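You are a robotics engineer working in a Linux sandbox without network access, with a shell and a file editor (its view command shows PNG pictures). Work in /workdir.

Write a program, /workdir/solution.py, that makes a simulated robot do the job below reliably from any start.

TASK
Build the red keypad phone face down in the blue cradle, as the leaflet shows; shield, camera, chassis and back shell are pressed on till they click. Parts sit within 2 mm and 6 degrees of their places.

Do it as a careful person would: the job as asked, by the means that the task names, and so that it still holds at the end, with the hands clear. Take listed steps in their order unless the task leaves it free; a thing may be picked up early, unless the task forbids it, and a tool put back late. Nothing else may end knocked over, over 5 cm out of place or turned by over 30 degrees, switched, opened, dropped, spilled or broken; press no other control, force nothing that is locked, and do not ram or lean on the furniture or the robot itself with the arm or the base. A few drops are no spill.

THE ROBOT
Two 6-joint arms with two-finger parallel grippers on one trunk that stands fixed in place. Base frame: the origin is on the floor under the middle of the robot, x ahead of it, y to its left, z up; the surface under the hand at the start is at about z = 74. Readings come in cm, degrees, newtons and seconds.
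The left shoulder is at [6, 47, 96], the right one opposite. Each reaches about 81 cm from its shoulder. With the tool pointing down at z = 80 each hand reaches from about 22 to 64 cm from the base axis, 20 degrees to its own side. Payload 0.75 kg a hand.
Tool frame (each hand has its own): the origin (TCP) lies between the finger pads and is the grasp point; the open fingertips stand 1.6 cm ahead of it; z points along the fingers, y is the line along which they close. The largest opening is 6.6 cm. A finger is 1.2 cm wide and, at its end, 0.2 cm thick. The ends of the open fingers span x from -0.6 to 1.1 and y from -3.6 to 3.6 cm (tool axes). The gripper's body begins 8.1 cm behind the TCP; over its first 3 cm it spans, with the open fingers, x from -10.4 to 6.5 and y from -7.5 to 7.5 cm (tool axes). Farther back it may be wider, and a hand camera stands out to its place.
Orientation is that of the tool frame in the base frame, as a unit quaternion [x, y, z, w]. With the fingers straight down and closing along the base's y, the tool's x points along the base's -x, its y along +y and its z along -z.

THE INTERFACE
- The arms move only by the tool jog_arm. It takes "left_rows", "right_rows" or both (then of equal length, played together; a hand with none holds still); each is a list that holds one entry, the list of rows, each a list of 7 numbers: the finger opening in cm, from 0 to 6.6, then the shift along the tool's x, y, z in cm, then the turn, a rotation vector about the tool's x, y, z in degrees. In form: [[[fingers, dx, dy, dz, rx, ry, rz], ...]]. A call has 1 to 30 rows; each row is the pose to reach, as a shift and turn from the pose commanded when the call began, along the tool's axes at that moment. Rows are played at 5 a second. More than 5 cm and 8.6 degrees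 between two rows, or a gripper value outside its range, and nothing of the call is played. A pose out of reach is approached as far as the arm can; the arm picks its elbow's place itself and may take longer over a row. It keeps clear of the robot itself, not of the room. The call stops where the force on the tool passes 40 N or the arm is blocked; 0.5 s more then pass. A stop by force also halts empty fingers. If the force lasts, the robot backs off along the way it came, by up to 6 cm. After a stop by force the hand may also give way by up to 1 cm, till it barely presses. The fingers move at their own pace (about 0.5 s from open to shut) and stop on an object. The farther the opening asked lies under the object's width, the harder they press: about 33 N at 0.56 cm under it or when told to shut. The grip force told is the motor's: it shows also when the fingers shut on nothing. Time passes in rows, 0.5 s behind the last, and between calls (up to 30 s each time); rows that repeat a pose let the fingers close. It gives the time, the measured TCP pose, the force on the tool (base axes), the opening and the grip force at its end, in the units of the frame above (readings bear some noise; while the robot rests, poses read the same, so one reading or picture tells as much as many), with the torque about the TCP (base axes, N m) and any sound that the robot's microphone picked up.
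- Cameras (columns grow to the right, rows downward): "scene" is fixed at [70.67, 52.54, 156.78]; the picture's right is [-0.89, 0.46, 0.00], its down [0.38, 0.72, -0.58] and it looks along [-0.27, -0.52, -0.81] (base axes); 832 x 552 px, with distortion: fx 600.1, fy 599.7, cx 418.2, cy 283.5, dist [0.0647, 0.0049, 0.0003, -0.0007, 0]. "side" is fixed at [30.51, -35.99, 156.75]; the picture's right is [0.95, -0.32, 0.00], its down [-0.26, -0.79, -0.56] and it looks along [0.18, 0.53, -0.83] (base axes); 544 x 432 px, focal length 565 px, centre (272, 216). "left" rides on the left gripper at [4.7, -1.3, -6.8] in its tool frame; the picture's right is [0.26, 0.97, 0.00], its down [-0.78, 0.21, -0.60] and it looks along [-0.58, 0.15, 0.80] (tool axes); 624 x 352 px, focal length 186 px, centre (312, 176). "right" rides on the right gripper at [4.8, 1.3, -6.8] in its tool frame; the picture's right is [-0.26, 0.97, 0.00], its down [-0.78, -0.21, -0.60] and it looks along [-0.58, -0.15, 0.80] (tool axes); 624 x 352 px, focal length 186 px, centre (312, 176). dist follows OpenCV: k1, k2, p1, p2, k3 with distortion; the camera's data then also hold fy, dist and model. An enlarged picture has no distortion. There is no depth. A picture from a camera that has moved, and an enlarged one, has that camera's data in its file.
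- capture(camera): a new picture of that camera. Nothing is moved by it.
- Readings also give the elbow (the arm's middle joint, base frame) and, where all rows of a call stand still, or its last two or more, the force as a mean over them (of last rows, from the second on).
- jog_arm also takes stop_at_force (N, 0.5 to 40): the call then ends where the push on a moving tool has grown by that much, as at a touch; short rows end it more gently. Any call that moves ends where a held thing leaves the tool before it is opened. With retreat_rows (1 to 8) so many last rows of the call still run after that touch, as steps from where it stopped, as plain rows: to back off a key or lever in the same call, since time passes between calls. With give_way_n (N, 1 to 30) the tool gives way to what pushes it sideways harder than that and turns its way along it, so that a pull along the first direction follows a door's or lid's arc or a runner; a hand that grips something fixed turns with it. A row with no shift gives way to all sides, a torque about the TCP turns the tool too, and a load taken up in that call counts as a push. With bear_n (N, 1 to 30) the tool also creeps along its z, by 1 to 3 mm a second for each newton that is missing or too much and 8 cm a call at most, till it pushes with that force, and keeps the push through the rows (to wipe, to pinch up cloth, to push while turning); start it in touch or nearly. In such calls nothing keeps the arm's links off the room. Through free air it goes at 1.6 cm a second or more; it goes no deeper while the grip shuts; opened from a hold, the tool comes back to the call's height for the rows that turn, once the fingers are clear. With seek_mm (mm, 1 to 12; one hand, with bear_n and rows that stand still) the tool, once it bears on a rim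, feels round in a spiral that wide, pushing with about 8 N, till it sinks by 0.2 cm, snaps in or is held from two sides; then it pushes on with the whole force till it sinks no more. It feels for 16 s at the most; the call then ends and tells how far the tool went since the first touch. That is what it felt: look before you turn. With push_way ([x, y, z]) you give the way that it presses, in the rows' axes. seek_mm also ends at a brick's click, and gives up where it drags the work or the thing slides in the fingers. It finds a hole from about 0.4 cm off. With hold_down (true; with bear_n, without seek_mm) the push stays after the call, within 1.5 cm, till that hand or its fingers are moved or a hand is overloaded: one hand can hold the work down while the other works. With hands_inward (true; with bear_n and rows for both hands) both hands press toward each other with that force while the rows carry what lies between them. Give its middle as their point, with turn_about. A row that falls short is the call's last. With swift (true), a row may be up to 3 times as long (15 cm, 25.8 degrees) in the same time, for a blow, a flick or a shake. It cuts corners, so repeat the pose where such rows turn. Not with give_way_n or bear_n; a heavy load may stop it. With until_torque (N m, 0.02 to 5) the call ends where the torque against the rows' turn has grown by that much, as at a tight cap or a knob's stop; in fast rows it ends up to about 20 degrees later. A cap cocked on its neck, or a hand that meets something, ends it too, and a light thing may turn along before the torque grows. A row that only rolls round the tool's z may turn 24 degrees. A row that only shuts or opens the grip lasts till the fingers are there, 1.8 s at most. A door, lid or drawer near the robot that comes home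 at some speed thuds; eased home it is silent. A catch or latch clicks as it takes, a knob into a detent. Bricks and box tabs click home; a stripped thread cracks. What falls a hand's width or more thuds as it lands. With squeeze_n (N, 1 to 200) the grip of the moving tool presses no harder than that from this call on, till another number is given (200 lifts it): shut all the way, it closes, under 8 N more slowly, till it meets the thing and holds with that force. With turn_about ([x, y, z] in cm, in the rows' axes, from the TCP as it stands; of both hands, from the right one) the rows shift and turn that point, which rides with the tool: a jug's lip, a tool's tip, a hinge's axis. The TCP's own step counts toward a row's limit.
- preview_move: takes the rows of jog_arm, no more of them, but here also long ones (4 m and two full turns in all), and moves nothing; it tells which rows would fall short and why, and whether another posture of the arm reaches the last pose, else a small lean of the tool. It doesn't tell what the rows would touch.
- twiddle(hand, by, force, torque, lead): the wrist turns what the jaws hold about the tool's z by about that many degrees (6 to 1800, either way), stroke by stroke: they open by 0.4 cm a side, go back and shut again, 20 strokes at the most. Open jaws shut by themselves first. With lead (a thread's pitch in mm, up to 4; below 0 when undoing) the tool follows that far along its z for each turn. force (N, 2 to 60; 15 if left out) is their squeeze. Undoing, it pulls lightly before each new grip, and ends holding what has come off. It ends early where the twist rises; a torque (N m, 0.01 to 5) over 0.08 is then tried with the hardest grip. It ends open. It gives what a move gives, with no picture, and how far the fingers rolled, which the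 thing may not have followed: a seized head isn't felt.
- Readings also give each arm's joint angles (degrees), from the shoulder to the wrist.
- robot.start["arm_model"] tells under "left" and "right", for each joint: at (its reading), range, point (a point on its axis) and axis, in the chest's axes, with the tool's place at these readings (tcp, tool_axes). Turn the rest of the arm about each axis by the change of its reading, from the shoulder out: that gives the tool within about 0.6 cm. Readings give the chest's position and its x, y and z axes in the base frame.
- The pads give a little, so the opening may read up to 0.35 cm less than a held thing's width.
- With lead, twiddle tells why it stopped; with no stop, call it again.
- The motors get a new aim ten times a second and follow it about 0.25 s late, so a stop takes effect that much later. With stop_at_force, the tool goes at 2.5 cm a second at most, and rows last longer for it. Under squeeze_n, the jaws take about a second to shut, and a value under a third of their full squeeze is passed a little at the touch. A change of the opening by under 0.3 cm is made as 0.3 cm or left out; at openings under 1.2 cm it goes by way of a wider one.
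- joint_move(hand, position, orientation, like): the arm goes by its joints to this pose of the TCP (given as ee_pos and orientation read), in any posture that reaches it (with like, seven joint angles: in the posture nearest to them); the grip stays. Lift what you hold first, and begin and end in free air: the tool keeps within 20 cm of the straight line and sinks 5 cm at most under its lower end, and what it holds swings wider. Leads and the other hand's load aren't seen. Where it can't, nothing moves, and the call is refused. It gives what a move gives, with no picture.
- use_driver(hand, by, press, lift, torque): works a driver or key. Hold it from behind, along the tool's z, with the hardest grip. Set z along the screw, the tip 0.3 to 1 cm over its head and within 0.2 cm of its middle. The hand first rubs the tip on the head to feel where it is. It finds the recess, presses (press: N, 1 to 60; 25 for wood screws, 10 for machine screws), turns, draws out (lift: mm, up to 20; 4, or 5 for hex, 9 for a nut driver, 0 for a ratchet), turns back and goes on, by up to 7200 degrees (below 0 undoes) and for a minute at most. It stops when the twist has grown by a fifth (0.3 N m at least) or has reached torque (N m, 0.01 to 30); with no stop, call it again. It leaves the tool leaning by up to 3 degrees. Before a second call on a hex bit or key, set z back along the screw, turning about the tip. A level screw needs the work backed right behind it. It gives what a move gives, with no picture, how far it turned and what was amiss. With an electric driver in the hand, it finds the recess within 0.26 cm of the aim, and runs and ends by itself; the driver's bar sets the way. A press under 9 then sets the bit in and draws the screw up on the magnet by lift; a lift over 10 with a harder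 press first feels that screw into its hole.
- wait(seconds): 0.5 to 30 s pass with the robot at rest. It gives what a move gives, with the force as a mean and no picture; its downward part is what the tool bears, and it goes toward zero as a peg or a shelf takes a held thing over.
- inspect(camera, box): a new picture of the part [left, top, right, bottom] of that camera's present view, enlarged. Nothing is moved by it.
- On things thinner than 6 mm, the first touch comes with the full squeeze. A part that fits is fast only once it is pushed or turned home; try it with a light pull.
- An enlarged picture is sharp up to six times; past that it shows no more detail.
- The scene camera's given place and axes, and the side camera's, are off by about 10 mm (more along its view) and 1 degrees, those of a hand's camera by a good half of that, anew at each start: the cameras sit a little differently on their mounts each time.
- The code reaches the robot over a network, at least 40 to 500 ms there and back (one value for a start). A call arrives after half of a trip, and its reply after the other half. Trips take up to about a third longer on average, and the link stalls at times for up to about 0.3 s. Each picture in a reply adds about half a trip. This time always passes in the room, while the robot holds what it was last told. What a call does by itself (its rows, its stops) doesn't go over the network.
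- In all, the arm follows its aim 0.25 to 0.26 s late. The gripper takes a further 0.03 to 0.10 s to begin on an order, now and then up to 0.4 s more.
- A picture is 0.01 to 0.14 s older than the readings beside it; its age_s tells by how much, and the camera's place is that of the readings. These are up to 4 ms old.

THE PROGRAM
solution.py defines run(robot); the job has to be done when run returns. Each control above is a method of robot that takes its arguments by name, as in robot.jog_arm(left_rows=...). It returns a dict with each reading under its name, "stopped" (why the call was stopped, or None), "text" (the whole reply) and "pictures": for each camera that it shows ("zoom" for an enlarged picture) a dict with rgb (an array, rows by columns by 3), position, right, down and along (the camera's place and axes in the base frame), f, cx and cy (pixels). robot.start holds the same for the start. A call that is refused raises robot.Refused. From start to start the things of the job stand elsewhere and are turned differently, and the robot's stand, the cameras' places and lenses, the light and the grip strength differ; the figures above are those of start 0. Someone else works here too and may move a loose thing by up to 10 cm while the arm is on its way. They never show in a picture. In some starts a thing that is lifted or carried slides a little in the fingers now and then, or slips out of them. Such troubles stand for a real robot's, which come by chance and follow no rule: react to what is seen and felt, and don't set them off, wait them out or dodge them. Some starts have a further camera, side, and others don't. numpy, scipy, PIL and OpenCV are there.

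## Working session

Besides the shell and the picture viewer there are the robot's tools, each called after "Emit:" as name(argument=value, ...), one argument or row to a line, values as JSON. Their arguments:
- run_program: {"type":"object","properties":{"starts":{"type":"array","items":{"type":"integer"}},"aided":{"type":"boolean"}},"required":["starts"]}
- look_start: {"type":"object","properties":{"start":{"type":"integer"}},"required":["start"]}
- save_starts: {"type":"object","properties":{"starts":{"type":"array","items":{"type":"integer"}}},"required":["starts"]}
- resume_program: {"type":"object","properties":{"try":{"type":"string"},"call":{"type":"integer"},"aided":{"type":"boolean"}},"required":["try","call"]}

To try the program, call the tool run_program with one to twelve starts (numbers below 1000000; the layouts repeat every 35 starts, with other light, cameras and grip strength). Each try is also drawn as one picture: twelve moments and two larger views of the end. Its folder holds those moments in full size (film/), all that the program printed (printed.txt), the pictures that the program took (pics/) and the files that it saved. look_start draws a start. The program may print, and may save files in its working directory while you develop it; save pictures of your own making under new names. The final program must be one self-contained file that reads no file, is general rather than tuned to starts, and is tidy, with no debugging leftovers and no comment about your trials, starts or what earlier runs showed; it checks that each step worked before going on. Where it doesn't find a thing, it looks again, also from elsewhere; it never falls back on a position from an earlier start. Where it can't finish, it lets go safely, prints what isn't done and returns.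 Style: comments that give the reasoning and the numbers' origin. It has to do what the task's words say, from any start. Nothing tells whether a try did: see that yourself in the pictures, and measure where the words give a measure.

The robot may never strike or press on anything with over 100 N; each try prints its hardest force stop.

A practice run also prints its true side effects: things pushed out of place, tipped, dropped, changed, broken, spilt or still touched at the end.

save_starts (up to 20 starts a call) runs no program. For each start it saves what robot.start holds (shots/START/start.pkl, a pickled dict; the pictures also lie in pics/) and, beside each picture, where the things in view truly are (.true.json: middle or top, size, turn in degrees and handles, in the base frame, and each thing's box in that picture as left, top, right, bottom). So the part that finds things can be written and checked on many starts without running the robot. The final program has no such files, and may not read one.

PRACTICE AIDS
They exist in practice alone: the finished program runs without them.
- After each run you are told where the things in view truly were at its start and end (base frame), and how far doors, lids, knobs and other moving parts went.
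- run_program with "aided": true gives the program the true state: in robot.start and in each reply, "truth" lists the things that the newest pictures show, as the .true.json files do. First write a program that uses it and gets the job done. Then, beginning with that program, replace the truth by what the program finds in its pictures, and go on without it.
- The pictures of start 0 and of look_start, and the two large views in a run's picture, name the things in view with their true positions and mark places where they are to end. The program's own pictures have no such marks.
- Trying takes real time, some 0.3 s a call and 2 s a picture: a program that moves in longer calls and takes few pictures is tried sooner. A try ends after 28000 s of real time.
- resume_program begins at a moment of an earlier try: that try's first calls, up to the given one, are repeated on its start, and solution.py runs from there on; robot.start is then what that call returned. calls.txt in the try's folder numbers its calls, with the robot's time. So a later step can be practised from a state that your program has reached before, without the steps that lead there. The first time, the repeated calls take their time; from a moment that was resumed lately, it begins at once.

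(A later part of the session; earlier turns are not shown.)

```bash
cd /workdir; wc -l src/[a-h]_*.py
```

```text
   213 src/a_geometry.py
   186 src/b_models.py
   172 src/c_vision.py
   304 src/d_arm.py
   154 src/e_space.py
   376 src/f_scene.py
   259 src/g_plan.py
   368 src/h_job.py
  2032 total
```

```bash
cd /workdir; cat src/h_job.py
```

```text
from g_plan import *

# ------------------------------------------------------------------ the job

HOVER = 3.0  # height from which a part or its place is first looked at closely
PRESSES = (12, 20, 27, 33)  # N, in turn; push fits take 6 to 30, and the robot stops at 40
SQUEEZE = 14  # N; the parts weigh a few grams, and the pads sink in under a hard grip


class Builder:
    def __init__(self, robot):
        self.scene, self.arms = Scene(), [Arm(robot, hand) for hand in ("left", "right")]
        self.active = None  # the arm that is over the bench; the other one is parked
        self.taken_from, self.hold_seen, self.empty_grips = None, False, 0

    # ---- getting about

    @staticmethod
    def parking(arm):
        """A pose of the base frame, high and near the shoulder, that leaves the bench to the other arm."""
        return pose(place=arm.linkage.shoulder + [19, -5 * arm.side, 6]) @ DOWN

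    def travel(self, arm, joints):
        """Go by the joints, lifted just enough to clear everything, so that a part that slips has a short fall."""
        if self.active not in (None, arm):
            self.park()
        self.active = arm
        relief = Relief(self.scene.things(), 1.2)
        if arm.opening == 0 and not arm.held:
            arm.grip(arm.gap + 0.5)
        # Among the parts there is no room to open the fingers wide.
        if arm.adrift or (not arm.held and relief.depth(arm.tool, finger_points(arm.gap, OPEN)) > -0.3):
            arm.straight(above(arm.tool, 2.5))
        if arm.adrift:
            arm.jump(above(arm.command, 1))
        arm.opening = 0 if arm.held else OPEN
        tools = arm.tool_at(np.linspace(arm.joints, joints, 25))
        points = [BODY_POINTS, finger_points(arm.gap, arm.gap if arm.held else OPEN)[::4]]
        if arm.held:
            points.append(carry(arm.held.grip, arm.held.feet[::3]))
        lift = relief.depth(tools, np.vstack(points)) + 2
        # Rise and sink at 45 degrees at most between neighbouring points.
        lift = np.clip(np.max(lift - length(tools[:, None, :3, 3] - tools[:, :3, 3]), 1), 0, 25)
        up, down = above(tools[0], np.linspace(0, lift[0], 4)), above(tools[-1], np.linspace(lift[-1], 0, 4))
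        path = arm.joints_for(np.vstack([up[1:], above(tools, lift), down[1:]]))
        arm.follow(np.clip(path, *(arm.linkage.limits + [1, -1]).T), 1.8 if arm.held else 2.5)

    def park(self):
        arm = self.active
        if arm and arm.fixes:
            self.travel(arm, arm.linkage.backward(self.parking(arm)))
        elif arm:
            arm.jump(self.parking(arm))
        self.active = None

    @staticmethod
    def insist(step, *arguments):
        """Do a step, afresh if the robot has cut a move short."""
        for _ in range(3):
            with suppress(Stopped):
                return step(*arguments)
        raise Trouble("the arm keeps meeting something")

    # ---- finding things

    def find_bench(self, arm):
        """Calibrate an arm's camera, and find the bench from high above with it."""
        self.park()
        self.active, arm.base = arm, shift(48, 4, 74)  # the middle of the stretch of table that both arms reach
        for x, y, way in ((33, 12, 0), (36, 18, -15), (30, 6, 15), (38, 8, 0), (33, 22, -25)):
            arm.jump(shift(x, y * arm.side, 103) @ leaning(180 + way * arm.side, -36))
            if arm.mount is arm.read_mount and calibrate_mount(arm) < 0.7:
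                arm.mount = arm.read_mount
            elif self.scene.look(arm):
                return
        raise Trouble(f"the {arm.hand} camera does not find the cradle")

    def view(self, point, distance=17, whim=0.0):
        """Look at a point of the scene with whichever arm suits; gives the arm and its pictures, if any."""
        planner = Planner(self.scene, None)
        offers = [(*planner.viewpoint(arm, point, distance, whim), arm) for arm in self.arms if arm.fixes]
        cost, tool, arm = min(offers, key=lambda offer: offer[0] + 2 * (offer[2] is not self.active))
        if not np.isfinite(cost):
            return arm, None
        self.travel(arm, arm.joints_for(tool))
        return arm, self.scene.look(arm)

    def sight(self, part, point, distance, whim):
        arm, pictures = self.view(point, distance, whim)
        return bool(pictures) and self.scene.find(arm, part, pictures[0])

    def hunt(self, part, everywhere=True):
        """Find a part: first where it was last, then all over the bench, and once more from other sides."""
        last = part.centre() * [1, 1, 0] + MAT * UP
        stations = lattice([-15, -5, 6], np.arange(-24, 25, 12), [MAT])
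        stations = stations[np.argsort(length(stations - last))]
        views = [(last, 17, 0), (last, 14, 3)]
        views += everywhere * [(point, distance, whim) for distance, whim in ((17, 0), (15, 3)) for point in (*stations, last)]
        for point, distance, whim in views:
            # What shows poorly, or far from the middle of the view, must show again in a view of its own.
            if self.sight(part, point, distance, whim) and (
                    self.scene.shares[part] > 0.6 and length((part.centre() - point)[:2]) < 4 - 2 * part.covers
                    or self.sight(part, part.centre(), 15, 1)):
                return
        if everywhere:
            raise Trouble(f"the {part.name} is nowhere to be seen")

    def survey(self):
        """Find every part. Large ones come first, so that they aren't mistaken for small ones of their colour."""
        parts = sorted(self.scene.parts, key=lambda part: -part.size[0] * part.size[1])
        for arm in self.arms:
            self.insist(arm.jump, self.parking(arm))
        for arm in self.arms[::-1]:
            self.insist(self.find_bench, arm)
            for part in parts:
                if not part.known and part.pose[1, 3] * arm.side > 0:
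                    self.insist(self.hunt, part, False)
        for part in parts:
            if not part.known:
                self.insist(self.hunt, part)

    def check(self, arm, part, across=None):
        """A close look at a part; if it isn't quite where it should be, search around there. False if it isn't seen."""
        part.known = True
        pictures = self.scene.look(arm, part.centre(), across or 2.2 + 0.6 * part.size[1])
        if pictures and self.scene.shares.get(part, 0) < 0.75:
            self.scene.refind(arm, part, pictures)
        if pictures and part is not arm.held:
            self.scene.review(arm, part, pictures)
        # With the right pose 0.6 to 0.85 of a part's edges are found, with a wrong one seldom more than a third.
        seen = bool(pictures) and self.scene.shares.get(part, 1) > 0.45
        part.known = seen or part is arm.held
        return seen

    # ---- fine moves

    @staticmethod
    def line_up(arm, tool, within):
        """Come down to 1.3 cm over a pose, again if need be, till the tool is turned as wanted within so many degrees."""
        for attempt in range(4):
            if attempt:
                arm.straight(above(tool, 2.5))
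            arm.straight(above(tool, 1.3))
            if length(difference(tool, arm.tool)[3:]) < within:
                return

    @staticmethod
    def sink(arm, tool, heights, within):
        """Go down over a pose by fine moves. At the last height, go on till the fingertips are within so many cm.
        False if they stay much farther off."""
        goals = carry(tool, TIP) + np.outer([*heights, *heights[-1:] * 9], UP)
        for number, goal in enumerate(goals):
            miss = (carry(arm.tool, TIP) - goal) / (within * np.array([1, 1, 1.5 + 0.3 * heights[-1] / within]))
            if number >= len(heights) and length(miss) < 1 + 0.12 * (number - len(heights)):
                return True
            arm.edge(goal)
        return length(carry(arm.tool, TIP) - goals[-1]) < 3 * within

    @staticmethod
    def land(arm, tool, within):
        """Go down the last bit to a pose at which the held part touches. False if it has caught on something."""
        for height in (0.1, -0.02, -0.02, -0.04):
            arm.edge(carry(tool, TIP) + height * UP, touching=True)
            miss = carry(arm.tool, TIP) - carry(tool, TIP)
            if miss[2] < 0.06 and length(miss[:2]) < within:
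                return True
        # The lowest wall of a pocket is 1.3 mm high.
        return miss[2] < (0.12 if length(miss[:2]) > within else 0.18)

    # ---- handling

    def pick(self, arm, part, grasp):
        """Take a part and lift it, unless it isn't where the grasp was planned for or the fingers close on it badly."""
        planned, width, square = part.pose, float(grip_width(part, grasp)), is_square(part, grasp)
        self.travel(arm, arm.joints_for(above(part.pose @ grasp, HOVER)))
        for stage in range(2):
            if not self.check(arm, part) or length(carry(part.pose, part.hull) - carry(planned, part.hull)).max() > 0.25 + 0.02 * width:
                return
            if stage == 0:
                planner, tool = Planner(self.scene, part), part.pose @ grasp
                spare = next((s for s in (1.1, 0.8, 0.55) if planner.overlap(planner.roomy, tool[None], [width], s) < 0), SPARE)
                arm.opening = min(width + spare, OPEN)
                self.line_up(arm, tool, 1.0)
        # Fingers that have shut on nothing were too high.
        tool = above(part.pose @ grasp, -0.04 * min(self.empty_grips, 3))
        if not self.sink(arm, tool, (0.6, 0.2, 0), 0.05):
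            return
        arm.grip(0, 1.2, squeeze_n=SQUEEZE)
        self.empty_grips = self.empty_grips + 1 if arm.gap < 0.12 else 0
        # Under this squeeze the opening reads 0.03 to 0.15 cm less than the part's width.
        if not (width - 0.35 if square else 0.12) < arm.gap < width + 0.08 or (carry(arm.tool, TIP) - carry(tool, TIP))[2] < -0.17:
            return
        # The fingers centre the part between them and turn it square to their tips.
        grip = inverse(arm.tool) @ part.pose
        skew = square * np.degrees((grip[:3, :3] @ grasp[:3, 1])[0])
        grip = nudged(grip, [0, -carry(grip, part.body.middle)[1], 0, 0, 0, skew], TIP)
        self.taken_from, lifted = arm.tool @ grip, above(arm.tool, 1.5)
        part.known = False
        arm.straight(lifted)
        # A hand that has stayed down has hold of something fixed as well.
        if arm.gap > 0.1 and arm.tool[2, 3] > lifted[2, 3] - 1.0:
            arm.held, part.grip = part, grip
            part.spread = self.scene.LOOSE / (4 if square else 1)
            self.in_hand(arm)

    def in_hand(self, arm, across=None):
        """Look at the held part, which updates its pose in the fingers. False if it isn't seen there."""
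        arm.riders(arm.tool)
        self.hold_seen = self.check(arm, arm.held, across)
        return self.hold_seen

    def aim(self, arm, place, planned):
        """Look at the held part and at the pose that place() gives for it. Gives the tool pose that takes it there,
        raised till the fingers have room. Raises Stopped if the hold is no longer the planned one."""
        part, seen = arm.held, self.hold_seen
        lost = not self.in_hand(arm, 3 + 0.6 * part.size[1]) and seen
        slip = difference(part.grip, planned)
        if lost or length(slip[:3]) > 0.3 or length(slip[3:]) > 6:
            raise Stopped
        planner, tool = Planner(self.scene, part), place() @ inverse(part.grip)
        return above(tool, np.clip(planner.overlap(planner.tight, tool[None], [arm.gap])[0], 0, 0.3))

    def lower(self, arm, place, precise):
        """Bring the held part down to a pose, afresh if it catches on something. False if it does so every time."""
        part, planned = arm.held, arm.held.grip
        clear = 0.55 if part.covers else 0.3  # the pins and the cradle's guides stand 0.4 high, the pockets' walls 0.2
        within = 0.6 if precise and not part.small else 1.2
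        self.travel(arm, arm.joints_for(above(place() @ inverse(planned), HOVER)))
        for attempt in range(6 if precise else 1):
            if attempt:
                arm.straight(above(arm.tool, clear + 0.1), 0.5)
            tool = self.aim(arm, place, planned)
            # A part that has caught on something may have tilted in the fingers.
            if not attempt or length(difference(tool, arm.tool)[3:]) > 2 * within:
                self.line_up(arm, tool, within)
                if precise:
                    self.sink(arm, self.aim(arm, place, planned), (clear + 0.6, clear + 0.35), 0.1)
                tool = self.aim(arm, place, planned)
            # What is left of the tool's turn can't be mended now, so aim the part's middle rather than the fingertips.
            turned = arm.tool[:3, :3]
            tool = pose(turned, carry(tool @ part.grip, part.middle) - turned @ carry(part.grip, part.middle))
            self.sink(arm, tool, (clear + 0.15, clear), 0.035 if precise else 0.2)
            if self.land(arm, tool, 0.1 if precise else 0.5):
                if part.small or part.covers or not precise:
                    return True
                # A flat part sinks too little into its place for the arm to tell, but it is large enough to be seen to fit.
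                self.aim(arm, place, planned)
                if np.abs(part.offset()[:2]).max() < 0.055:
                    return True
        return False

    def put(self, arm, place, precise):
        """Lower the held part to a pose and let it go; place gives the pose, which follows the latest look."""
        part = arm.held
        if self.lower(arm, place, precise) and precise and part.pressed_in_hand:
            arm.grip(0, squeeze_n=200)
            arm.bear_down(carry(part.grip, part.middle), PRESSES)
        planner, width = Planner(self.scene, part), grip_width(part, inverse(part.grip))
        spare = next((s for s in (0.8, 0.55) if planner.overlap(planner.tight, arm.tool[None], [width], s) < -0.03), SPARE)
        arm.release()
        arm.grip(max(width + spare, arm.gap + SPARE + 0.1))
        if arm.gap < arm.opening - 0.15:
            # Fingers that have opened against walls would lift them.
            arm.grip((width + arm.gap) / 2)
        arm.straight(above(arm.tool, 2.0), 0.5)
        arm.grip(min(width + 2.5, OPEN))
        # A part that neither is in its place nor shows plainly is sought afresh, from another side.
        part.spread = self.scene.LOOSE
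        part.known = precise and self.check(arm, part) and (
            part.seated(0.22 if part.clicks else 0.11) or (self.scene.shares.get(part, 0) > 0.75 and not part.small))

    def deliver(self, arm, bearable):
        """Put the held part in its place (True) or, if this hold won't do for that, where it can be taken afresh."""
        part = arm.held
        planner, grasp = Planner(self.scene, part), inverse(part.grip)[None]
        (cost,), (offer,) = planner.seating(arm, grasp, 0.3)
        if self.hold_seen and cost < bearable:
            self.put(arm, lambda: part.goal() @ offer, True)
            return True
        spot = planner.detour(self.arms, [(arm, grasp, np.zeros(1))])[3]
        self.put(arm, lambda: self.taken_from if spot is None else spot, False)
        return False

    def press(self, part):
        """Press on the middle of a part with the shut fingertips till it clicks."""
        top = part.high * UP
        point = carry(part.pose, top)
        arm, tool, edge = Planner(self.scene, part).push(self.arms, point)
        self.travel(arm, arm.joints_for(above(tool, HOVER)))
        if not self.check(arm, part) or not part.seated(0.3):
            return
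        arm.opening = 0
        tool = pose(place=carry(part.pose, top) - point) @ tool
        self.line_up(arm, tool, 2)
        part.known = False
        if self.sink(arm, tool, (0.6, 0.25), 0.07):
            arm.edge(carry(tool, TIP), touching=True)
            arm.bear_down(edge, PRESSES)
        arm.straight(above(arm.tool, 3))
        arm.grip(OPEN)
        part.spread = self.scene.LOOSE
        self.check(arm, part)

    # ---- fitting

    def snaps(self):
        return sum(arm.snaps for arm in self.arms)

    def fit(self, part):
        """Bring one part into its place. Each round goes on from what is known of the part by then."""
        tried, puts, presses, snaps = [], 0, 0, self.snaps()
        for _ in range(70):
            # The more holds have failed, the more awkward a direct way to the place may be.
            bearable = 9 + 3 * len(tried)
            with suppress(Stopped):
                if self.active and self.active.held:
                    puts += self.deliver(self.active, bearable)
                elif part.clicks and self.snaps() > snaps:
                    part.pose, part.known, part.spread = part.twin(part.goal(), part.pose), True, self.scene.LYING / 4
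                    return
                elif not part.known:
                    self.hunt(part)
                elif not part.clicks and part.seated(part.leeway if part.fitted or puts > 2 else 0.11):
                    return
                elif part.clicks and part.seated(0.3) and presses < 2:
                    presses += 1
                    self.press(part)
                else:
                    arm, grasp = Planner(self.scene, part).first_hold(self.arms, tried, bearable)
                    tried, presses = tried + [part.pose @ grasp], 0
                    self.pick(arm, part, grasp)
        raise Trouble(f"the {part.name} does not go into its place")

    def confirm(self, parts):
        """Make sure that loose parts are still in their places, before they get covered."""
        arm = self.view(2 * UP, 15)[0]
        for part in parts:
            part.known = self.check(arm, part) and part.seated(part.leeway)

    def build(self):
        self.survey()
        loose = []
        for part in self.scene.parts:
            if part.covers and loose:
                self.insist(self.confirm, loose)
                for earlier in [earlier for earlier in loose if not earlier.known]:
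                    self.fit(earlier)
                loose = []
            self.fit(part)
            part.fitted = True
            loose += [part] * (not part.clicks)

    def finish(self):
        """Put back a part that is still held, and take the hand away."""
        while self.active and self.active.held:
            self.put(self.active, lambda: self.taken_from, False)
        self.park()


def run(robot):
    builder = Builder(robot)
    try:
        builder.build()
    except Trouble as trouble:
        missing = ", ".join(part.name for part in builder.scene.parts if not part.fitted)
        print(f"Stopped, as {trouble}. Not fitted: {missing}.")
    with suppress(Trouble):
        builder.insist(builder.finish)
```

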